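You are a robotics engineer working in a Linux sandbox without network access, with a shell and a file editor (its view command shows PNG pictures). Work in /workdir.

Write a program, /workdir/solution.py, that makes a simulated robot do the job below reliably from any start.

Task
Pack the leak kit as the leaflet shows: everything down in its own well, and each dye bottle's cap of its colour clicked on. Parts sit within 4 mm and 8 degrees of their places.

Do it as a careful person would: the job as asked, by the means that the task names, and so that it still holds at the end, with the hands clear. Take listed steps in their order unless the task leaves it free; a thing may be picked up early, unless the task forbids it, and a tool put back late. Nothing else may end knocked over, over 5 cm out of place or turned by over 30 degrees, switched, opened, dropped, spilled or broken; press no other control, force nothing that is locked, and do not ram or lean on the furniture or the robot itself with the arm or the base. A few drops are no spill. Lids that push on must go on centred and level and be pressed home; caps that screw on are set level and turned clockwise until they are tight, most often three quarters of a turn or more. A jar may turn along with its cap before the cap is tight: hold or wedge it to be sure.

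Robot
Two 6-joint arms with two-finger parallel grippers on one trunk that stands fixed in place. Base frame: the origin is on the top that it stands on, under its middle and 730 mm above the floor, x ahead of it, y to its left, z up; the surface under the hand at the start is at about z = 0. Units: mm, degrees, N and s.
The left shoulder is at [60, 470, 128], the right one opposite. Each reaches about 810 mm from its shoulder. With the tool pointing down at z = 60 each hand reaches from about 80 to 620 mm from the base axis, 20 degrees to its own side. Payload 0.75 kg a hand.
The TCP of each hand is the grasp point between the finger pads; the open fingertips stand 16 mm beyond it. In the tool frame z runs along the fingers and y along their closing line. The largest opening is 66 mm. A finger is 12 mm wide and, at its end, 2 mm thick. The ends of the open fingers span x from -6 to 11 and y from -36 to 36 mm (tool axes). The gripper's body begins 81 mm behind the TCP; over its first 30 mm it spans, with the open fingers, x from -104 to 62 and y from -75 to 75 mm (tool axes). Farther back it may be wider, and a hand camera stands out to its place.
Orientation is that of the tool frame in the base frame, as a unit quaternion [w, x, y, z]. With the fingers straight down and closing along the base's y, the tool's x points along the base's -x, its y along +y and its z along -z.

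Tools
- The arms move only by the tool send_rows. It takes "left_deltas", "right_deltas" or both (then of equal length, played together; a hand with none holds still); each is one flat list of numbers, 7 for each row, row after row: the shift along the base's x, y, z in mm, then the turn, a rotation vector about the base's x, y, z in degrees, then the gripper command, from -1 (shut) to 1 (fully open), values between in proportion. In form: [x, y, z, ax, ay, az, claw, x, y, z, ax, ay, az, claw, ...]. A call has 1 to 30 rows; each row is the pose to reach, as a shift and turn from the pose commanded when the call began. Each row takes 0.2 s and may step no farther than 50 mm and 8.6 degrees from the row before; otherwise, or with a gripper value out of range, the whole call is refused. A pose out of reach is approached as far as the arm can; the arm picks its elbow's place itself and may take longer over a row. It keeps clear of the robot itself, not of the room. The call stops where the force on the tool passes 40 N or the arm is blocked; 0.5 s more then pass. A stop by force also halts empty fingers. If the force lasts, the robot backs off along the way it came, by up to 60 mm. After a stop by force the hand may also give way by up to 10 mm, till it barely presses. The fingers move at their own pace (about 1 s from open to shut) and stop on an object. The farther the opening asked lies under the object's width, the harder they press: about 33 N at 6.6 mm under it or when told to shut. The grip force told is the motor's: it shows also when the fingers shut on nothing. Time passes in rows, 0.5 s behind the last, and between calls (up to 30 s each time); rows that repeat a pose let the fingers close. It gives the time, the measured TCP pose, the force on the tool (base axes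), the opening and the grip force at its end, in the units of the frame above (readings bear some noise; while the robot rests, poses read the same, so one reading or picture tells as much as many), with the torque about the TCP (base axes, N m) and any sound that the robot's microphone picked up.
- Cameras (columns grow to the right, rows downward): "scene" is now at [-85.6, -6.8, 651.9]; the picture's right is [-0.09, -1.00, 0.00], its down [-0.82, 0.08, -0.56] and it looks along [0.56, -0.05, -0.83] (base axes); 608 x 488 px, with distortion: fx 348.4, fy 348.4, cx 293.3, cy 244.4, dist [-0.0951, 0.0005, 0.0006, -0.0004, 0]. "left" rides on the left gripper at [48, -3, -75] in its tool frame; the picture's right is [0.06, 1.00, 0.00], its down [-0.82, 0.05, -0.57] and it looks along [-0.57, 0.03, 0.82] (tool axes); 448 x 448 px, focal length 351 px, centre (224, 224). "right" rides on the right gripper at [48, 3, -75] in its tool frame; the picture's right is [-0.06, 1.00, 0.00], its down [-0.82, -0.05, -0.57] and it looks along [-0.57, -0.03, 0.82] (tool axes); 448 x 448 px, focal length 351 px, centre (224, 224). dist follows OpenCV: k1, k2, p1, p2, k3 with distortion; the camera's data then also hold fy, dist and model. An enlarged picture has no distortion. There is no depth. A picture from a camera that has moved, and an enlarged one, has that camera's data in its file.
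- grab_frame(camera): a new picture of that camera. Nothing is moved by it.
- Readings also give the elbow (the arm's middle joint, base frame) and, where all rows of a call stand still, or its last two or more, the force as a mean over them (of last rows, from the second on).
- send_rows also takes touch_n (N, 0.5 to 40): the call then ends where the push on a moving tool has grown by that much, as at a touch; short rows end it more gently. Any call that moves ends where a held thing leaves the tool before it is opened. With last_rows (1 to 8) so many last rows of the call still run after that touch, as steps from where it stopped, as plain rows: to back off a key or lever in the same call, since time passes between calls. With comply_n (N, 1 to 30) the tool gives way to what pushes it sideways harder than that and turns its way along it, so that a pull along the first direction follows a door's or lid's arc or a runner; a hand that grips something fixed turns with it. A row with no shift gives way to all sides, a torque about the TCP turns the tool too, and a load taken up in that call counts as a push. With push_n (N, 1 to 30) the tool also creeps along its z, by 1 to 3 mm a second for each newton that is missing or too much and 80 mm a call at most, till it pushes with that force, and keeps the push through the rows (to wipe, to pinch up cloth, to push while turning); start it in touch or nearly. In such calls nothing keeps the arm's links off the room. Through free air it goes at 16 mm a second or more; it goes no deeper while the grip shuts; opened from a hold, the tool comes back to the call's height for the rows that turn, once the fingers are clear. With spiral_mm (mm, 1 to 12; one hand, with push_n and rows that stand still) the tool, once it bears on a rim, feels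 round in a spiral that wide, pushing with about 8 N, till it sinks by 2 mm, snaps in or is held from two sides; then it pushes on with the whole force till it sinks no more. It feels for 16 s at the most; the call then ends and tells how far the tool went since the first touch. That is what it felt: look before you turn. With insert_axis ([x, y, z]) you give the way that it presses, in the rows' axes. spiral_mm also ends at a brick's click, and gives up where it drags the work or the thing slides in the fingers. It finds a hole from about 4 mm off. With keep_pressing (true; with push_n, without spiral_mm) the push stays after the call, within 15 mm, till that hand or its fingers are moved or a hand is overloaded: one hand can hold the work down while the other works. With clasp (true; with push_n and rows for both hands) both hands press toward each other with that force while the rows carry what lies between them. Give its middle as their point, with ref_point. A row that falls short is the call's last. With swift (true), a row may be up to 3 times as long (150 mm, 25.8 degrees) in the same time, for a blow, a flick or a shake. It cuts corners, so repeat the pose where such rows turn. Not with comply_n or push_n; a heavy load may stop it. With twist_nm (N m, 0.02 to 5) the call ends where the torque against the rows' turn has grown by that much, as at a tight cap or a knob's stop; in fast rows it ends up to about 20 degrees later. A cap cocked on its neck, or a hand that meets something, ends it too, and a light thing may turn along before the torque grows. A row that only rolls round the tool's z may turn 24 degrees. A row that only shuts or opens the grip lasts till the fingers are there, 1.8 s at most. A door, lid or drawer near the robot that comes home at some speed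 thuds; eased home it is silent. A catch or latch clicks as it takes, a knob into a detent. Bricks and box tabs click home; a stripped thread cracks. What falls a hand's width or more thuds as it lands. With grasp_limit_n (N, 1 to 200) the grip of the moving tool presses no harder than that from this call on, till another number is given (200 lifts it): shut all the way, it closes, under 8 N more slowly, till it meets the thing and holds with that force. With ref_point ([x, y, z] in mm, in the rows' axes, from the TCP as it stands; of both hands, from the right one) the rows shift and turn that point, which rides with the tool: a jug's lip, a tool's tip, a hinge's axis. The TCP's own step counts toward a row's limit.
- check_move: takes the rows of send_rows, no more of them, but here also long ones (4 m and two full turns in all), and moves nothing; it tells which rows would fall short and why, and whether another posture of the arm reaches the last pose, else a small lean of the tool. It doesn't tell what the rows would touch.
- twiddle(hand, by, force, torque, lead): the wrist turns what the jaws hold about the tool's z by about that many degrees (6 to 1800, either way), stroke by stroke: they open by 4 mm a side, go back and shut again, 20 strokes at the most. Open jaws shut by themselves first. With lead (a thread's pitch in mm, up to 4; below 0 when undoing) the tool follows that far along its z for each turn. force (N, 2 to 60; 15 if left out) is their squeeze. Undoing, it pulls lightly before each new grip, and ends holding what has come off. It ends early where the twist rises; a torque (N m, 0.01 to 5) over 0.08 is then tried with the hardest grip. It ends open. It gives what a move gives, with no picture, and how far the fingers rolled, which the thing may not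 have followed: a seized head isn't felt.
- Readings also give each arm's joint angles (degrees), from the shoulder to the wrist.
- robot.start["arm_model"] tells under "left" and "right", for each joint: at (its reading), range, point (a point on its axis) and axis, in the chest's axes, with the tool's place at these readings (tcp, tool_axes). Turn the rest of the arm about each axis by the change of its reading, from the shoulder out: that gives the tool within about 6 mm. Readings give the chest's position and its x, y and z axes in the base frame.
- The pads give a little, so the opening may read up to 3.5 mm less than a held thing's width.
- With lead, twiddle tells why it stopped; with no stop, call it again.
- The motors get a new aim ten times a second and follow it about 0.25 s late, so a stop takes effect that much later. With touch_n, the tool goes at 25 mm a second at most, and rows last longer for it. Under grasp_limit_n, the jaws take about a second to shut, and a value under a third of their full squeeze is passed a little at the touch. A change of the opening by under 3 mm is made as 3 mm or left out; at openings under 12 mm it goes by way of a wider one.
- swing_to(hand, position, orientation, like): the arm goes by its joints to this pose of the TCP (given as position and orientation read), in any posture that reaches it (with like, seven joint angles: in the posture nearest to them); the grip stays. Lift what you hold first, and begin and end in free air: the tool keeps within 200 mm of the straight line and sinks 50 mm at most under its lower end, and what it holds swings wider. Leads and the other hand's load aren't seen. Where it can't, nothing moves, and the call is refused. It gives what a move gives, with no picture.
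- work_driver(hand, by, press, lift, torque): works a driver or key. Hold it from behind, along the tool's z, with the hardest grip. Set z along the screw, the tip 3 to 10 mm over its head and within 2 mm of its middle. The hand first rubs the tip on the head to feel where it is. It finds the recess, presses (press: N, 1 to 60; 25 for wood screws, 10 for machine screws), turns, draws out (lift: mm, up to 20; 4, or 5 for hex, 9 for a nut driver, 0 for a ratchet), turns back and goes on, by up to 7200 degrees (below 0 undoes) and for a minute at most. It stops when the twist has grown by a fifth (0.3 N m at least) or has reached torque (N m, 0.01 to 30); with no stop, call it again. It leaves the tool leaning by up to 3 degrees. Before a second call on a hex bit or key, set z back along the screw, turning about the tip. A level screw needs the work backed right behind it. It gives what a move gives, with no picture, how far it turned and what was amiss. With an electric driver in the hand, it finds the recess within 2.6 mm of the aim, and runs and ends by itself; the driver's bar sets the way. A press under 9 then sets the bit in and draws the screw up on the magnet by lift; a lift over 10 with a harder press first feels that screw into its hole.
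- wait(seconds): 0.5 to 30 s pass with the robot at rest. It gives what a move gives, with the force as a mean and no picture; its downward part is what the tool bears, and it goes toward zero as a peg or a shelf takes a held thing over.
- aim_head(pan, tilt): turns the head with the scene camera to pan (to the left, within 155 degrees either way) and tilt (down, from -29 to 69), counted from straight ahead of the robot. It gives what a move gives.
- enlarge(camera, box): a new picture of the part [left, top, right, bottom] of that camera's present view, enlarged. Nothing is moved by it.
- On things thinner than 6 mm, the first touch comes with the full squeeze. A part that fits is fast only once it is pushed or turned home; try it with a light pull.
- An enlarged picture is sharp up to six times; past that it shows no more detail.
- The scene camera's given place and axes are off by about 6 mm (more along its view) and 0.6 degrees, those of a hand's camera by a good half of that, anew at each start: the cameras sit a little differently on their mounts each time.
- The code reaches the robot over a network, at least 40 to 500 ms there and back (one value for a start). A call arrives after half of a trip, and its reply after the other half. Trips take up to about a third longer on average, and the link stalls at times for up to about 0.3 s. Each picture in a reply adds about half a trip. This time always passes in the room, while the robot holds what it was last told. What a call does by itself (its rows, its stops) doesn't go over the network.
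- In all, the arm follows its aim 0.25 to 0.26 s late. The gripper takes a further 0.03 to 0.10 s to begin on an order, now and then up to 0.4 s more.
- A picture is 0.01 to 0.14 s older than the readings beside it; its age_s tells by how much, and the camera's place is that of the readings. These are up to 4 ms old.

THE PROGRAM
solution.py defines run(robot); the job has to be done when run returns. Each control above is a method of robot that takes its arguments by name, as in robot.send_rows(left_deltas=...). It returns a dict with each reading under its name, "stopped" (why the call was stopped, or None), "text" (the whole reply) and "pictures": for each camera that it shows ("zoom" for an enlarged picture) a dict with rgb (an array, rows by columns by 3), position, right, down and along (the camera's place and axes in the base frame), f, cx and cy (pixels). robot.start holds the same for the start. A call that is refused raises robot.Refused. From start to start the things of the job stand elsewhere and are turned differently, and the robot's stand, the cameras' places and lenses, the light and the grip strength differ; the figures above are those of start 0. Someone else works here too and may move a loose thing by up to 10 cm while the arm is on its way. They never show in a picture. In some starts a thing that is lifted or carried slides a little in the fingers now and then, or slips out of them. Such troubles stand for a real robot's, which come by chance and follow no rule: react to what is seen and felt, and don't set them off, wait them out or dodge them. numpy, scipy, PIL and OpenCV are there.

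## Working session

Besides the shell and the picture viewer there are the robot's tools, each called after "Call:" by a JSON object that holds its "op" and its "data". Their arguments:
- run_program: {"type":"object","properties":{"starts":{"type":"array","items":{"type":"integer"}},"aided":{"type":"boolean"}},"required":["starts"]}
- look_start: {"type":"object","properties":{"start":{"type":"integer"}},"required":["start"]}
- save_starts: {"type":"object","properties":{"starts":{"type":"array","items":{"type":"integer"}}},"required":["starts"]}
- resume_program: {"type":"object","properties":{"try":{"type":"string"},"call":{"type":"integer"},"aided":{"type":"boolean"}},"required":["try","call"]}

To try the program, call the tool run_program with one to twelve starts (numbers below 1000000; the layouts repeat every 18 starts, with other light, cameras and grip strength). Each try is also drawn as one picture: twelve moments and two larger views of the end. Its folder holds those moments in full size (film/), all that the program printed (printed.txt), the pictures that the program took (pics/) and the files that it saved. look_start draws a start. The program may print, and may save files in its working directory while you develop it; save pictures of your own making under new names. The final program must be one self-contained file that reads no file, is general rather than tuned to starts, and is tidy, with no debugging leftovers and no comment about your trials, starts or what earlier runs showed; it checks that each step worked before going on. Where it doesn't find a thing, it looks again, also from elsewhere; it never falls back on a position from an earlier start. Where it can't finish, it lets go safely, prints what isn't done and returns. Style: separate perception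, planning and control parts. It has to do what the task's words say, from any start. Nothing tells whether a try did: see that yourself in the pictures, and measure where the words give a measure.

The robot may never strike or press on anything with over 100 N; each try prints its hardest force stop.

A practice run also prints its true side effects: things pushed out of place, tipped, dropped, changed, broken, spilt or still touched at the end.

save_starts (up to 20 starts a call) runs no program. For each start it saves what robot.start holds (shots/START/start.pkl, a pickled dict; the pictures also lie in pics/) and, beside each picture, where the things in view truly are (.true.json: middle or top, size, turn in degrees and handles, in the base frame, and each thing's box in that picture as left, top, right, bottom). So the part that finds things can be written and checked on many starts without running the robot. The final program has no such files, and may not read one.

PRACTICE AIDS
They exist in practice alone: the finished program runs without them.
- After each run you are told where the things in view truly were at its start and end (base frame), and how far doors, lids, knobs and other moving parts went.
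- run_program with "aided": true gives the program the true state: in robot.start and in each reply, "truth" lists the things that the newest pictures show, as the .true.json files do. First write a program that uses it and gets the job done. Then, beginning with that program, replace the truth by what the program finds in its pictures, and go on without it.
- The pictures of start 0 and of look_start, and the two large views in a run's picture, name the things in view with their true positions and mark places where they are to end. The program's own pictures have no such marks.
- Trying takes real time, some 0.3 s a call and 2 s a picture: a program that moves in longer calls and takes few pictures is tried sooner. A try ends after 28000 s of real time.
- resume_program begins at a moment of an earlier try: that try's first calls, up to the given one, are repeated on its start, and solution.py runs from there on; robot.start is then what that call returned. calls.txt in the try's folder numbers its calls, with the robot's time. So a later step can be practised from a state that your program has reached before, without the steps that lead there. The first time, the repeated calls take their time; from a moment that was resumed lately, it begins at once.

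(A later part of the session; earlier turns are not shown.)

```bash
cd /workdir; cat src/g_arm.py src/h_hand.py src/i_job.py
```

```text
# ======================================================================================
# Control: moving one arm and its fingers
# ======================================================================================

class Setback(Exception):
    """A step didn't go as planned."""


class Arm:
    """Moves one arm by joint paths, aiming ahead of each joint by its sag and its friction."""

    STIFFNESS = np.array([43, 265, 227, 10, 37, 10.4])  # N m / rad
    REVERSAL = np.array([1.5, 14, 7, 2, 2, 1])  # how much it counts against a nudge that it turns a joint back

    def __init__(self, robot, name):
        self.robot, self.name, self.reading = robot, name, robot.start
        mount = inverse(self.read_pose()) @ View(robot.start['pictures'][name]).place
        self.kin = Kinematics(robot.start['arm_model'][name], np.array(robot.start['chest position']), mount)
        self.opening, self.aim, self.way, self.adrift = Gripper.FULL_OPENING, None, np.zeros(6), True

    def value(self, key):
        return self.reading[f'{self.name}_{key}']

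    def read_pose(self):
        w, x, y, z = self.value('orientation')
        return pose(self.value('position'), Rotation.from_quat([x, y, z, w]).as_matrix())

    def joints(self):
        """The joint readings, sharpened by the finer reading of the tool's pose."""
        q = np.delete(np.array(self.value('joint angles')), 2)
        weight = 1 / np.array([.1, .1, .1, .06, .06, .06])
        slope = self.kin.jacobian(q) * weight[:, None]
        miss = difference(self.read_pose(), self.kin.nominal(q)[0]) * weight
        return q + np.linalg.solve(slope.T @ slope + np.eye(6) / .05 ** 2, slope.T @ miss)

    def tool(self):
        return self.kin.tool(self.joints())

    def width(self):
        return self.value('gripper_width')

    def lag(self, q, way):
        """By how much the joints stay off their aim at q, when they last moved this way (-1 to 1 each)."""
        T, elbow, wrist = self.kin.nominal(q)
        out = [np.linalg.norm(p[:2] - self.kin.shoulder[:2]) for p in (elbow, wrist, wrist + 75 * T[:3, 2])]
        load = np.dot(out, [8.9e-3, 3.7e-3, 7.4e-3]) * np.array([0, 1, 0, 0, 0, 0])
        return .21 * load + [0, 0, .33, 0, .08, 0] - way * (.07 * load + [.16, .63, .45, .19, .27, .22])

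    def anchor(self):
        """Makes the commanded pose known again, by commanding the present one outright. Needs free air."""
        q = self.joints()
        self.way, self.adrift = np.zeros(6), False
        self.aim = q - self.lag(q, self.way)
        T = self.kin.nominal(self.aim)[0]
        x, y, z, w = Rotation.from_matrix(T[:3, :3]).as_quat()
        self.reading = self.robot.swing_to(hand=self.name, position=T[:3, 3].tolist(), like=np.insert(q, 2, 0).tolist(),
                                           orientation=[float(w), float(x), float(y), float(z)])

    def play(self, aims, **options):
        """Sends one row for each aim (and more where aims lie too far apart); returns the replies' text."""
        rows = [self.aim]
        for aim in aims:
            step = difference(self.kin.nominal(aim)[0], self.kin.nominal(rows[-1])[0])
            parts = int(max(np.linalg.norm(step[:3]) / 47, np.linalg.norm(step[3:]) / 8.2)) + 1
            rows += list(np.linspace(rows[-1], aim, parts + 1)[1:])
        rows, told = np.array(rows[1:]), ''
        while len(rows):
            deltas = difference(self.kin.nominal(rows[:30])[0], self.kin.nominal(self.aim)[0])
            count = int(np.argmax(np.r_[np.linalg.norm(deltas[:, 3:], axis=1), 180] > 165))
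            flat = np.c_[deltas[:count], np.full(count, 2 * self.opening / Gripper.FULL_OPENING - 1)].ravel().tolist()
            self.reading = self.robot.send_rows(**{self.name + '_deltas': flat}, **options)
            self.aim, rows, told = rows[count - 1], rows[count:], told + self.reading['text']
            if self.reading['stopped']:
                self.aim = self.joints() - self.lag(self.joints(), self.way)
                self.adrift = True
                raise Setback(self.reading['stopped'])
        return told

    def follow(self, path, speed=200., **options):
        """Goes through the joint readings of a path, setting off and arriving gently."""
        corners = np.vstack([self.joints(), path])
        dense = np.vstack([np.linspace(a, b, int(np.abs(b - a).max()) + 2)[:-1] for a, b in zip(corners, corners[1:])]
                          + [corners[-1]])
        poses = self.kin.nominal(dense)[0]
        steps = difference(poses[1:], poses[:-1])
        spans = np.maximum(np.linalg.norm(steps[:, :3], axis=1), 5.2 * np.linalg.norm(steps[:, 3:], axis=1))
        gone = np.r_[0, np.cumsum(spans + 1e-6)]
        count = int(gone[-1] / (.2 * speed)) + 1
        pace = np.r_[.4, np.ones(count - 1), .5, .15] if count > 1 else np.array([.6, .4])
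        stations = np.array([np.interp(np.cumsum(pace) / pace.sum() * gone[-1], gone, joint) for joint in dense.T]).T
        aims, before, trim = [], corners[0], self.aim - corners[0] + self.lag(corners[0], self.way)
        for q, share in zip(stations, np.cumsum(pace) / pace.sum()):
            self.way = np.clip(self.way + (q - before) / .08, -1, 1)
            aims.append(q - self.lag(q, self.way) + trim * max(0, 1 - share * gone[-1] / 120))
            before = q
        return self.play(aims, **options)

    def glide(self, goal, speed=60.):
        """Takes the tool to a pose on a straight line."""
        start = self.tool()
        step = difference(goal, start)
        shares = np.linspace(0, 1, int(np.abs(step).max() / 8) + 2)[1:, None]
        path, ok = self.kin.solve(pose(start[:3, 3] + shares * step[:3], rot(shares * step[3:]) @ start[:3, :3]), 2.5)
        if not ok.all() or np.abs(np.diff(np.vstack([self.joints(), path]), axis=0)).max() > 30:
            raise Setback('out of reach')
        return self.follow(path, speed)

    def settle(self, goal, point, tolerance, tries=6):
        """Nudges the joints till a point of the tool is where the goal puts it, within a tolerance for each shift and
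        turn. The joints that stick most are left alone where the others can do it."""
        choices = (np.arange(64)[:, None] >> np.arange(6)) & 1
        extra = np.zeros(6)
        for _ in range(tries):
            q = self.joints()
            miss = difference(goal @ pose(point), self.kin.tool(q) @ pose(point)) / tolerance
            slopes = self.kin.jacobian(q, point) / np.asarray(tolerance)[:, None] * choices[:, None]
            across = np.swapaxes(slopes, 1, 2)
            steps = np.linalg.solve(across @ slopes + np.eye(6) / 2.5 ** 2, (across @ miss)[..., None])
            left, steps = ((miss - (slopes @ steps)[..., 0]) ** 2).sum(1), steps[..., 0]
            step = steps[(left + (choices * np.where(steps * self.way > 0, .6, self.REVERSAL)).sum(1)).argmin()]
            if not step.any():
                break
            way = np.where(step != 0, np.sign(step), self.way)
            slack = self.lag(q, self.way) - self.lag(q, way)
            self.play([self.aim + step + .8 * slack + extra * (step * self.way > 0)])
            stuck = (step != 0) & ((self.joints() - q) * way < .3 * np.abs(step))
            self.way, extra = way, stuck * .1 * (self.lag(q, -way) - self.lag(q, way))
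        return difference(goal @ pose(point), self.tool() @ pose(point))

    def leaning(self, force, point):
        """By how much the aim must lie beyond the joints for a point of the tool to press with a force (N)."""
        torques = np.degrees(self.kin.jacobian(self.joints(), point)[:3].T @ force) / 1000
        return np.degrees(torques / self.STIFFNESS)

    def grip(self, opening, force=200.):
        """Sets the fingers, and waits till they are there or hold something."""
        rows = 1 + int(abs(opening - self.width()) / 33)
        self.opening = opening
        return self.play([self.aim] * rows, grasp_limit_n=float(force))

    def look(self, box=None):
        """A view from the hand's camera, placed by the calibration."""
        reply = self.robot.grab_frame(camera=self.name) if box is None else self.robot.enlarge(camera=self.name, box=box)
        return View(reply['pictures'][self.name if box is None else 'zoom'], self.tool() @ self.kin.lens())


# ======================================================================================
# Control: taking and setting down parts by sight
# ======================================================================================

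class Hand:
    """An arm at work."""

    LINK = Shape([Cone(58, -40, 58, 330, 'finger', spacing=60)])
    BODY = Shape([block((-30, 30), (-85, 85), (-125, -50), 'finger', spacing=60), block((-120, 70), (-32, 32), (-150, -65), 'finger', spacing=60),
                  Cone(48, -235, 48, -110, 'finger', spacing=60), block((-28, 30), (-62, 62), (-50, 22), 'finger', spacing=60)])

    def __init__(self, robot, name, world):
        self.arm, self.world = Arm(robot, name), world
        self.kin, self.space = self.arm.kin, Space(world, self.arm.kin)
        self.part, self.hold, self.grip_width, self.parked = None, None, None, False

    def outline(self):
        """The bodies that stand for the arm in the scene camera's pictures."""
        T, elbow, wrist = (a[0] for a in self.kin.limbs(self.arm.joints()[None]))
        return [(self.LINK, pose(a, swing(Z, b - a))) for a, b in ((self.kin.shoulder, elbow), (elbow, wrist))] + [(self.BODY, T)]

    def around(self, *left_out):
        return self.world.bodies(*left_out) + [(Gripper.shape(self.arm.width() + 2 * bool(self.part)), self.arm.tool())]

    def travel(self, goal, margin=14.):
        """Goes to a posture by a free route."""
        arm, self.parked = self.arm, False
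        held, left_out = ((self.part, self.hold), [self.part.shape]) if self.part else (None, [])
        for room in (margin, margin / 2.5):
            path = self.space.route(arm.joints(), goal, max(arm.width(), arm.opening), left_out, held, room)
            if path is not None:
                return arm.follow(path, 150 if self.part else 210)
        raise Setback('no free route')

    def park(self):
        if not self.parked:
            self.travel(self.kin.parking())
            self.parked = True

    def swing_out(self):
        """Leaves the starting posture outward, clear of the work, before anything is known about it."""
        self.arm.anchor()
        halfway, goal = self.arm.joints(), self.kin.parking()
        halfway[0] = (halfway[0] + goal[0]) / 2
        self.arm.follow([halfway, goal], 210)
        self.parked = True

    def see_case(self, view, point):
        """Fits the case in a view from the hand, and learns the arm's errors from it; gives its pose as seen then."""
        world, q = self.world, self.arm.joints()
        doubt = self.kin.doubt(q, point)
        reach = np.clip(2.5 * np.sqrt(np.trace(doubt[:3, :3])) + 5 * np.sqrt(np.trace(doubt[3:, 3:])), 4, 45)
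        pivot, around = apply(inverse(world.case), [point])[0], self.around(world.case_shape)
        fit = Fit([view], world.case_shape, world.case, around, 2 * doubt, reach, pivot)
        if reach > 12:
            fit = Fit([view], world.case_shape, fit.pose, [(shape, T if shape is around[-1][0] else fit.pose @ inverse(world.case) @ T)
                                                           for shape, T in around], 4 * doubt, 8, pivot)
        return fit

    def learn(self, view, fit):
        self.kin.learn(self.arm.joints(), self.world.case @ inverse(fit.pose) @ view.place,
                       apply(self.world.case, [fit.pivot])[0], np.linalg.inv(fit.information))

    def viewpoints(self):
        """Postures of many kinds from which the camera sees the case, well clear of everything."""
        random, case = np.random.default_rng(0), self.world.case
        places = apply(case, random.uniform((-110, -170, 65), (90, 170, 130), (1500, 3)))
        lean, sideways, roll = random.uniform((-5, -25, -150), (45, 25, 150), (1500, 3)).T
        bearing = heading((places - self.kin.shoulder).T)
        q, strain = self.space.strain(pose(places, about(2, bearing) @ about(0, sideways) @ about(1, -lean) @ about(2, roll) @ DOWN))
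        eye = self.kin.tool(q) @ self.kin.lens()
        spots = eye[:, :3, 3] + eye[:, :3, 2] * (FOAM_TOP - eye[:, 2:3, 3]) / eye[:, 2:3, 2]
        ok = (strain < .3) & (eye[:, 2, 2] < -.6) & (np.abs(apply(inverse(case), spots)[:, :2]) < (65, 125)).all(1)
        return q[ok], spots[ok]

    def calibrate(self, looks=7):
        """Looks at the case from postures that lie far apart, till the arm's errors are known."""
        postures, spots = self.viewpoints()
        weights, tried = np.array([4, 3, 3, 1.5, 1.5, .6]), [self.arm.joints()]
        for _ in range(2 * looks):
            known = len(self.kin.sightings)
            if known >= looks:
                break
            margin = 16 if known > 1 else 42
            novelty = np.linalg.norm((postures[:, None] - tried) * weights, axis=-1)
            liking = (novelty.min(1) - .3 * novelty[:, -1]) if known else -novelty[:, 0] + 5 * np.minimum(novelty.min(1), 30)
            liking[self.space.gaps(postures, Gripper.FULL_OPENING, enough=margin) < margin] = -np.inf
            k = liking.argmax()
            tried.append(postures[k])
            try:
                self.travel(postures[k], margin)
            except Setback:
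                continue
            self.arm.play([self.arm.aim])
            view = self.arm.look()
            fit = self.see_case(view, spots[k])
            if fit.quality > .65:
                self.learn(view, fit)
        return len(self.kin.sightings) >= 3

    def see(self, part, reach):
        """Fits a loose part in a view from the hand; tells how far from its supposed place it is."""
        view, around = self.arm.look(), self.around(part.shape)
        fit = best_fit([view], part, part.pose, around, [4, 4, 2, 2, 2, 8], reach)
        if fit.quality < .7:
            fit = max(fit, best_fit([view], part, part.pose, around, ASKEW * 1.3, 2 * reach), key=lambda fit: fit.merit)
        if fit.quality < .45:
            return None
        part.pose, moved = fit.pose, fit.pose @ inverse(part.pose)
        return moved

    def see_held(self, view, spread, reach):
        """Fits the held part, and so its pose in the tool frame."""
        part, tool = self.part, self.arm.tool()
        axes = np.kron(np.eye(2), tool[:3, :3])
        fit = Fit([view], part.shape, tool @ self.hold, self.around(part.shape), axes @ np.diag(np.square(spread)) @ axes.T,
                  reach, apply(inverse(self.hold), [Gripper.TIP - 4 * Z])[0])
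        return fit

    def check_hold(self, view):
        """Makes sure that the part is still in the fingers, and finds how it sits there now."""
        if self.arm.width() < 3:
            raise Setback('the fingers are empty')
        fit = self.see_held(view, [2, .6, 2, 1.5, 5, 1.5], 4)
        if fit.quality < .7:
            fit = max(fit, self.see_held(view, [7, 1, 7, 8, 18, 10], 14), key=lambda fit: fit.merit)
        if fit.quality < .25:
            raise Setback('the part is not seen in the fingers')
        self.hold, self.part.pose = inverse(self.arm.tool()) @ fit.pose, fit.pose

    def take(self, part, tool, grasp):
        """Goes to a part and lifts it. Gives up where the part turns out to lie otherwise than planned for."""
        arm, planned = self.arm, tool
        arm.opening = grasp.openings
        self.travel(self.kin.solve(tool @ pose(-Planner.BACK * Z))[0])
        for back, reach in ((22, 7), (2, 3)):
            moved = self.see(part, reach)
            if moved is None:
                part.pose = None
                raise Setback('it is not where it was')
            tool = moved @ tool
            change = difference(tool, planned)
            if np.linalg.norm(change[:3]) > 7 or np.linalg.norm(change[3:]) > 12:
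                return False
            arm.glide(tool @ pose(-back * Z))
        arm.settle(tool, Gripper.TIP, [.6, .6, .6, 1.2, 1.2, 1.2], 4)
        arm.grip(0, part.squeeze)
        hold = inverse(arm.tool()) @ part.pose
        self.part, self.hold = part, shifted(hold, -apply(inverse(tool) @ part.pose, [part.middle])[0] * 0)
        self.hold[1, 3] += (inverse(tool) @ part.pose)[1, 3] - hold[1, 3]
        if abs(arm.width() - grasp.widths) > 9:
            raise Setback('the fingers did not close on it')
        arm.glide(shifted(arm.tool(), 10 * Z), 40)
        self.rise(18)
        self.check_hold(arm.look())
        return True

    def rise(self, height):
        """Lifts the tool straight up or, where the arm is too short for that, from the shoulder."""
        arm = self.arm
        if self.kin.solve(shifted(arm.tool(), height * Z))[1]:
            arm.glide(shifted(arm.tool(), height * Z))
        else:
            arm.follow([arm.joints() - np.eye(6)[1] * height / 12], 60)

    def held_grasp(self):
        return Grasps(inverse(self.hold)[None], np.array([self.arm.width() + 2.5]), np.zeros(1))

    def let_go(self):
        """Opens the fingers a little, and draws them back."""
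        arm = self.arm
        arm.grip(self.held_grasp().releases[0] if self.arm.width() > 3 else 30)
        self.part = None
        arm.glide(arm.tool() @ pose(-35 * Z))

    def set_down(self, move):
        """Brings the held part over its target, lines it up by sight and lowers it."""
        arm, part, world = self.arm, self.part, self.world
        end = move.tool @ self.hold
        lift = (end - move.target)[2, 3]
        rim = part.depth * move.final - lift
        self.travel(self.kin.solve(shifted(move.tool, (rim + 10) * Z))[0])
        yaw = np.degrees(.5 / part.shape.reach) if part.snug else 2

        def goal():
            """The tool's pose at the end, by a new look at the part and at the case."""
            view = arm.look()
            self.check_hold(view)
            fit = self.see_case(view, end[:3, 3])
            seen = fit.pose @ inverse(world.case) if fit.quality > .5 and fit.count > 60 else np.eye(4)
            goal.view, goal.fit = view, fit
            return part.nearest(seen @ end, part.pose) @ inverse(self.hold)

        def foot():
            return apply(self.hold, [part.foot])[0]

        for attempt in range(4):
            tool = goal()
            for _ in range(4):
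                arm.glide(shifted(tool, (rim + 4) * Z), 40) if _ == 0 else None
                arm.settle(shifted(tool, (rim + 4) * Z), foot(), [.3, .3, 1, .7, .7, yaw])
                tool = goal()
                miss = difference(tool @ pose(foot()), arm.tool() @ pose(foot()))
                if np.linalg.norm(miss[:2]) < (.7 if move.final else 2) and np.linalg.norm(miss[3:]) < 2.5:
                    break
            if part.bottle and move.final:
                return self.press_home(tool)
            arm.glide(tool, 20)
            miss = arm.settle(tool, foot(), [.8, .8, .7, 2, 2, 2], 3)
            if miss[2] > -2.5:
                break
            arm.glide(shifted(tool, (rim + 8) * Z), 40)
        else:
            raise Setback('it does not go in')
        if goal.fit.quality > .65 and goal.fit.count > 150:
            self.learn(goal.view, goal.fit)
        part.pose = shifted(end, -lift * Z)
        self.let_go()

    def press_home(self, tool):
        """Sets a cap on its bottle and presses it down, ever harder, till it clicks."""
        arm, part = self.arm, self.part
        point = apply(self.hold, [part.middle])[0]
        arm.glide(shifted(tool, 3 * Z), 20)
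        light = arm.aim
        for force in (5, 10, 16, 22, 28):
            told = arm.play([light + arm.leaning(-force * Z, point)] * 2)
            if 'click' in told:
                break
        arm.play([light] * 2)
        part.pose = arm.tool() @ self.hold
        self.let_go()


# ======================================================================================
# The job: the leaflet's steps, with a check after each part and a way back from setbacks
# ======================================================================================

class Packer:
    def __init__(self, robot):
        self.world = World()
        self.hands = {name: Hand(robot, name, self.world) for name in ('left', 'right')}
        for hand in self.hands.values():
            hand.swing_out()
        self.finder = Finder(self.world, Overview(robot))
        self.planner = Planner(self.world, {name: hand.space for name, hand in self.hands.items()})

    def arms(self):
        return [body for hand in self.hands.values() for body in hand.outline()]

    def use(self, name):
        """The hand of this name, the other one being out of its way."""
        for other, hand in self.hands.items():
            if other != name:
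                hand.park()
        return self.hands[name]

    def prepare(self):
        """Finds everything, and calibrates the arms."""
        if not (self.finder.find_case() and self.finder.find_leaflet()):
            return False
        self.look_for_missing(False)
        return all([self.use(name).calibrate() for name in self.hands])

    def look_for_missing(self, thorough=True):
        if thorough:
            for hand in self.hands.values():
                hand.park()
        for part in self.finder.inventory(self.finder.panorama(), self.arms(), thorough):
            self.finder.inspect(part, self.arms())

    def check_seat(self, hand, part):
        """Looks at a part that has just been let go; it counts as packed if it sits in its place."""
        if hand.see(part, 4) is None:
            part.pose = None
        else:
            miss = difference(part.pose @ pose(part.middle), part.nearest(self.world.seat(part), part.pose) @ pose(part.middle))
            part.packed = np.linalg.norm(miss[:2]) < 3 and miss[2] < 2 and np.linalg.norm(miss[3:]) < 6

    def advance(self, part):
        """Carries a part once: to its seat, or to a stopover."""
        self.finder.review([other for other in self.world.parts if other.pose is not None and not other.packed], self.arms())
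        if self.world.missing():
            self.look_for_missing()
        for _ in range(3):
            if part.pose is None:
                raise Setback('it is not found')
            first = self.planner.first_move(part) or self.planner.awkward_move(part)
            if first is None:
                raise Setback('no hand can take it')
            hand = self.use(first[0])
            if hand.take(part, *first[1:]):
                break
        else:
            raise Setback('its pose is in doubt')
        costs = {hand.arm.name: np.zeros(1)}
        move = self.planner.carry(part, hand.held_grasp(), costs)
        if move.arm is None:
            move = self.planner.carry(part, hand.held_grasp(), costs, True)
        if move.arm is None:
            raise Setback('there is nowhere to put it')
        hand.set_down(move)
        self.check_seat(hand, part)

    def recover(self, part):
        for hand in self.hands.values():
            if hand.part:
                hand.let_go()
                part.pose = None
            if hand.arm.adrift:
                hand.arm.anchor()

    def pack(self, part):
        for _ in range(5):
            try:
                self.advance(part)
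            except Setback as setback:
                print(f'{part.name}: {setback}')
                self.recover(part)
            if part.packed:
                return


def run(robot):
    packer = Packer(robot)
    if packer.prepare():
        for part in packer.world.parts:
            packer.pack(part)
    for hand in packer.hands.values():
        hand.park()
    print('not packed:', [part.name for part in packer.world.parts if not part.packed])
```

```bash
cd /workdir; cat dev/hooks.py dev/show.py dev/env.py dev/t_plan.py dev/x1.py dev/truth.py; ls runs/013_start10 | head -20; ls runs/013_start10 | wc -l
```

```text
# ---------------- dev hooks ----------------
import signal,pickle,time,os,traceback,functools
np.set_printoptions(precision=1,suppress=True,linewidth=250)
_L=None; _S=dict(t=0,n=0,calls=0,truth=None); _MOVES=[]
def _log(*a):
    print('%4.0f #%d'%(_S['t'],_S['calls']),*[('%.2f'%x if isinstance(x,float) else x) for x in a],file=_L,flush=True)
def _bark(*a): raise SystemExit('watchdog')
def _draw(fit,tag):
    _S['n']+=1; im=fit.views[0].rgb[...,::-1].copy()
    if fit.expected and len(fit.contours):
        c=fit.contours[0]
        for p,g in zip(c.project(fit.pose)[0],fit.good): cv2.circle(im,tuple(np.round(p*8).astype(int).tolist()),8,(0,255,0) if g else (255,0,255),-1,cv2.LINE_AA,3)
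    cv2.putText(im,'%d %s %.2f'%(_S['n'],tag,fit.quality),(3,14),0,.5,(255,255,255),1,cv2.LINE_AA)
    v=fit.views[0]; W=_S['world']; names={id(p.shape):p.name for p in W.parts}; names[id(W.case_shape)]='case'; names[id(W.leaflet_shape)]='leaflet'; names.update({id(f):k for k,f in enumerate(W.fixtures)})
    pickle.dump(dict(tag=tag,png=cv2.imencode('.png',v.rgb)[1],f=v.f,centre=v.centre,place=v.place,shape=names[id(fit.shape)],pose=fit.pose,pivot=fit.pivot,args=fit._args,truth=_S['truth'],case=W.case,
        around=[(names.get(id(s),getattr(s,'_opening',None)),T) for s,T in fit.around]),open('f%04d.pkl'%_S['n'],'wb'))
    cv2.imwrite('d%04d.jpg'%_S['n'],im,[1,80]); return 'd%d q%.2f/%d'%(_S['n'],fit.quality,fit.expected)
class _Robot:
    def __init__(s,r): s.r=r; s.start=r.start; s.Refused=r.Refused
    def __getattr__(s,k):
        def f(**a):
            out=getattr(s.r,k)(**a); _S['calls']+=1; _S['t']=out.get('time_s',_S['t'])
            if out.get('stopped'): _log('STOPPED',out['stopped'])
            for line in out['text'].split('\n'):
                if any(w in line.lower() for w in('sound','click','thud','heard')) and k!='enlarge': _log('SOUND',line[:200])
            if out.get('truth'): _S['truth']=out['truth']
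            return out
        return f
def _wrap(cls,name,after=None,before=None):
    old=getattr(cls,name)
    @functools.wraps(old)
    def new(s,*a,**k):
        t=time.process_time(); pre=before(s,*a,**k) if before else None
        r=old(s,*a,**k); _S['dt']=time.process_time()-t
        if after: after(s,r,pre,*a,**k)
        return r
    setattr(cls,name,new)
def _true(part):
    ts=[t for t in _S['truth'] or [] if t['name'].split()[-1]==part.name.split()[-1]]
    if not ts or part.pose is None: return ''
    t=min(ts,key=lambda t:np.linalg.norm(t['centre']-part.centre())); return 'TRUE %s tilt %s yaw %s'%(np.array(t['centre'])-apply(part.pose,[part.shape.middle])[0],t['tilt'],t['yaw'])
_wrap(World,'__init__',lambda s,*a:_S.update(world=s))
_wrap(Fit,'__init__',lambda s,r,_,views,shape,guess,around,spread,reach=4.,*a,**k:setattr(s,'_args',(guess,spread,reach)))
_gs=Gripper.shape.__func__
def _gshape(c,o): r=_gs(c,o); r._opening=float(o); return r
Gripper.shape=classmethod(_gshape)
_old_best=best_fit
def best_fit(views,part,guess,around,spread,reach):
    f=_old_best(views,part,guess,around,spread,reach); _log('   fit',part.name,_draw(f,part.name),difference(f.pose@pose(part.middle),guess@pose(part.middle))); return f
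_wrap(Hand,'see_case',lambda s,f,_,v,p:_log('   case',_draw(f,'case'),difference(f.pose@pose(f.pivot),s.world.case@pose(f.pivot))))
_wrap(Hand,'see_held',lambda s,f,_,v,sp,r:_log('   held',_draw(f,'held'),difference(inverse(s.arm.tool())@f.pose@pose(f.pivot),s.hold@pose(f.pivot)),'w',s.arm.width()))
_wrap(Hand,'calibrate',lambda s,r,_,*a:_log('calibrated',s.arm.name,len(s.kin.sightings),s.kin.errors))
_wrap(Hand,'take',lambda s,r,_,p,*a:_log('  taken',r,_true(p)),lambda s,p,T,g:_log('TAKE',p.name,s.arm.name,p.centre(),'tilt %.0f'%angle_between(T[:3,2],-Z),'w',float(g.widths),'q',s.kin.solve(T)[0]))
_wrap(Hand,'set_down',None,lambda s,m:_log('SET',s.part.name,'final' if m.final else m.target[:3,3],'cost',float(m.cost),'tilt %.0f'%angle_between(m.tool[:3,2],-Z),'lift %.1f'%(m.tool@s.hold-m.target)[2,3],'q',s.kin.solve(m.tool)[0]))
_wrap(Arm,'settle',lambda s,r,n,*a,**k:_log('   settle',n[1][:3],'->',r,_S['calls']-n[0]),lambda s,g,p,*a,**k:(_S['calls'],difference(g@pose(p),s.tool()@pose(p))))
_wrap(Arm,'play',lambda s,r,pre,aims,**k:_MOVES.append(dict(h=s.name,call=_S['calls'],q0=pre[0],a0=pre[1],q=s.joints(),a=s.aim,n=len(aims),way=s.way)),lambda s,*a,**k:(s.joints(),s.aim))
_wrap(Arm,'grip',lambda s,r,_,o,*a:_log('   grip',float(o),'->',s.width(),s.value('grip_force')))
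_wrap(Space,'route',lambda s,r,_,*a,**k:_log('   route',None if r is None else len(r),_S['dt']) if r is None or len(r)>1 else 0)
_wrap(Planner,'first_move',lambda s,r,_,p:_log('   plan',p.name,r is not None,_S['dt']) if _S['dt']>1.5 or r is None else 0)
_wrap(Finder,'review',lambda s,r,_,*a:_log('GONE',[p.name for p in r]) if r else 0)
_wrap(Finder,'inventory',lambda s,r,_,*a:_log('FOUND',[(p.name,p.centre().round().tolist()) for p in r] if len(r)<8 else len(r),'missing',[p.name for p in s.world.missing()],_S['dt']))
_wrap(Packer,'check_seat',lambda s,r,_,h,p:_log('PACKED' if p.packed else 'NOT SEATED',p.name,None if p.pose is None else difference(p.pose@pose(p.middle),p.nearest(s.world.seat(p),p.pose)@pose(p.middle)),_true(p)))
def _init(s,*a): _log('SETBACK',*a); Exception.__init__(s,*a)
Setback.__init__=_init
_run=run
def run(robot):
    global _L
    _L=open('log.txt','w'); signal.signal(signal.SIGALRM,_bark); signal.alarm(_WATCH); t=time.time()
    try: (_main if '_main' in globals() else _run)(_Robot(robot))
    except BaseException: traceback.print_exc(file=_L); print(traceback.format_exc()[-900:])
    finally: pickle.dump(_MOVES,open('moves.pkl','wb')); _log('END real %.0f cpu %.0f'%(time.time()-t,time.process_time())); signal.alarm(0)
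import sys; sys.path.insert(0,'/workdir/dev'); from mont import mont; import glob
d=glob.glob('/workdir/runs/%s*'%sys.argv[1])[0]; N=sys.argv[2:]
mont([d+'/d%04d.jpg'%int(n) for n in N],'/workdir/tmp/m.png',min(4,len(N)),400 if len(N)>2 else 448)
import sys,glob,pickle,time,json; sys.path.insert(0,'/workdir/dev')
exec(compile(''.join(open(f).read() for f in sorted(glob.glob('/workdir/src/*.py'))),'solution','exec'))
from mont import mont
np.set_printoptions(precision=2,suppress=True,linewidth=200)
def draw(fit,k=0,scale=1):
    c=fit.contours[k]; im=cv2.resize(c.view.rgb[...,::-1].copy(),None,fx=scale,fy=scale,interpolation=cv2.INTER_CUBIC)
    off=sum(len(x.points) for x in fit.contours[:k])
    for p,g in zip(c.project(fit.pose)[0],fit.good[off:]): cv2.circle(im,tuple(np.round(((p+.5)*scale-.5)*8).astype(int)),8,(0,255,0) if g else (255,0,255),-1,cv2.LINE_AA,3)
    return im
NAMES=['widest bung','wide bung','narrow bung','narrowest bung','green bottle','red bottle','blue bottle','bell','gauge','pack','torch','long rod','short rod','green cap','red cap','blue cap']
from env import *
from truth import true_pose
class Rob: pass
def leaflet(k):
    LF={2:(193,-6,-4),4:(200,-100,-3),7:(184,85,-1.5),8:(186,-80,1.3),9:(186,-110,-2.2),13:(197,-78,11.7),14:(177,-36,1.3)}
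    return LF.get(k)
def world(k):
    r=Rob(); r.start=pickle.load(open(f'/workdir/shots/{k}/start.pkl','rb'))
    T=[t for t in json.load(open(f'/workdir/shots/{k}/pics/000_scene.true.json'))['things'] if 'leaf' not in t['name']]
    if len(T)<16: T=[t for t in pickle.load(open(f'/workdir/runs/010_start{k}/log.pkl','rb'))[1]['truth'] if 'leaf' not in t['name']]
    if len(T)<16: print(k,[t['name'] for t in T])
    W=World(); tr=dict(zip(NAMES,T)); rod=tr['long rod']['centre']; W.case=pose([rod[0]-172,rod[1]-15,42])
    pic=r.start['pictures']['scene']; K=np.array([[pic['f'],0,pic['cx']-.5],[0,pic['f'],pic['cy']-.5],[0,0,1]])
    pic=dict(pic,rgb=cv2.undistort(pic['rgb'],K,np.array(pic['dist'],float)))
    class Ov:
        fix=np.eye(4)
        def look(s,c,r): v=View(pic); v.place=s.fix@v.place; return v
    F=Finder(W,Ov()); F.find_leaflet()
    for p in W.parts:
        t=tr.get(p.name,dict(centre=[W.case[0,3]+130,W.case[1,3],22],tilt=90,yaw=0)); P=true_pose(p,t)
        p.pose=P[0] if t['tilt']<60 or len(P)==1 else P[(k+len(p.name))%4]
        if len(P)!=1 or t['tilt']<60: p.pose=shifted(p.pose,max(0,W.level(p.pose[:2,3])-apply(p.pose,p.skin)[:,2].min())*Z)
    arms={h:Arm(r,h) for h in('left','right')}
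    return W,arms
if __name__=='__main__':
  for k in [int(a) for a in sys.argv[1:]] or range(18):
    W,arms=world(k); P=Planner(W,{h:Space(W,a.kin) for h,a in arms.items()}); t0=time.time(); out=[]
    for p in W.parts:
        s=p.name.replace('bottle','b').replace(' bung','').replace(' cap','c').replace(' rod','')+':'; worst=0
        for n in range(3):
            f=P.first_move(p); rough=f is None
            if rough: f=P.awkward_move(p); s+='~'
            if f is None: s+='NOPICK'; worst=99; break
            h,T,g=f; G=Grasps((inverse(p.pose)@T)[None],g.widths[None],np.zeros(1))
            c=P.picks(h,p,p.pose,G)[0][0]; s+='%s%d/%.0f'%(h[0],angle_between(T[:3,2],-Z),c)
            m=P.carry(p,G,{h:np.zeros(1)})
            if not np.isfinite(m.cost): m=P.carry(p,G,{h:np.zeros(1)},True); s+='?'
            if not np.isfinite(m.cost): s+='NOPLACE'; worst=99; break
            worst=max(worst,c,m.cost); s+='-%d'%angle_between(m.tool[:3,2],-Z)
            if m.final: s+='/%.0f'%m.cost; break
            p.pose=m.target; s+='%s>'%('F' if apply(m.target,p.skin)[:,2].min()>30 else 'M')+('u>' if 'cap' in p.name and m.target[2,2]>.9 else '')
        p.pose=W.seat(p)
        if worst>7: out.append(s)
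    print(k,' '.join(out),'%.0fs'%(time.time()-t0),flush=True)
def _main(robot):
    P=Packer(robot); print(P.prepare())
    for p in P.world.parts[:7]: P.pack(p)
    for h in P.hands.values(): h.park()
from env import *
def true_pose(p,t):
    c=np.array(t['centre'],float)
    if 'rod' in p.name or p.name=='torch': return [pose(c,about(2,t['yaw']-90)@about(0,-90))]
    if t['tilt']>60: return [pose(c,about(2,t['yaw']+a)@LYING)@pose(-p.shape.middle) for a in(0,90,180,270)]
    return [pose(c,about(2,t['yaw']+a))@pose(-p.shape.middle) for a in((0,180) if p.name=='gauge' else (0,))]
calls.txt
d0001.jpg
d0002.jpg
d0003.jpg
d0004.jpg
d0005.jpg
d0006.jpg
d0007.jpg
d0008.jpg
d0009.jpg
d0010.jpg
d0011.jpg
d0012.jpg
d0013.jpg
d0014.jpg
d0015.jpg
d0016.jpg
d0017.jpg
d0018.jpg
d0019.jpg
532
```

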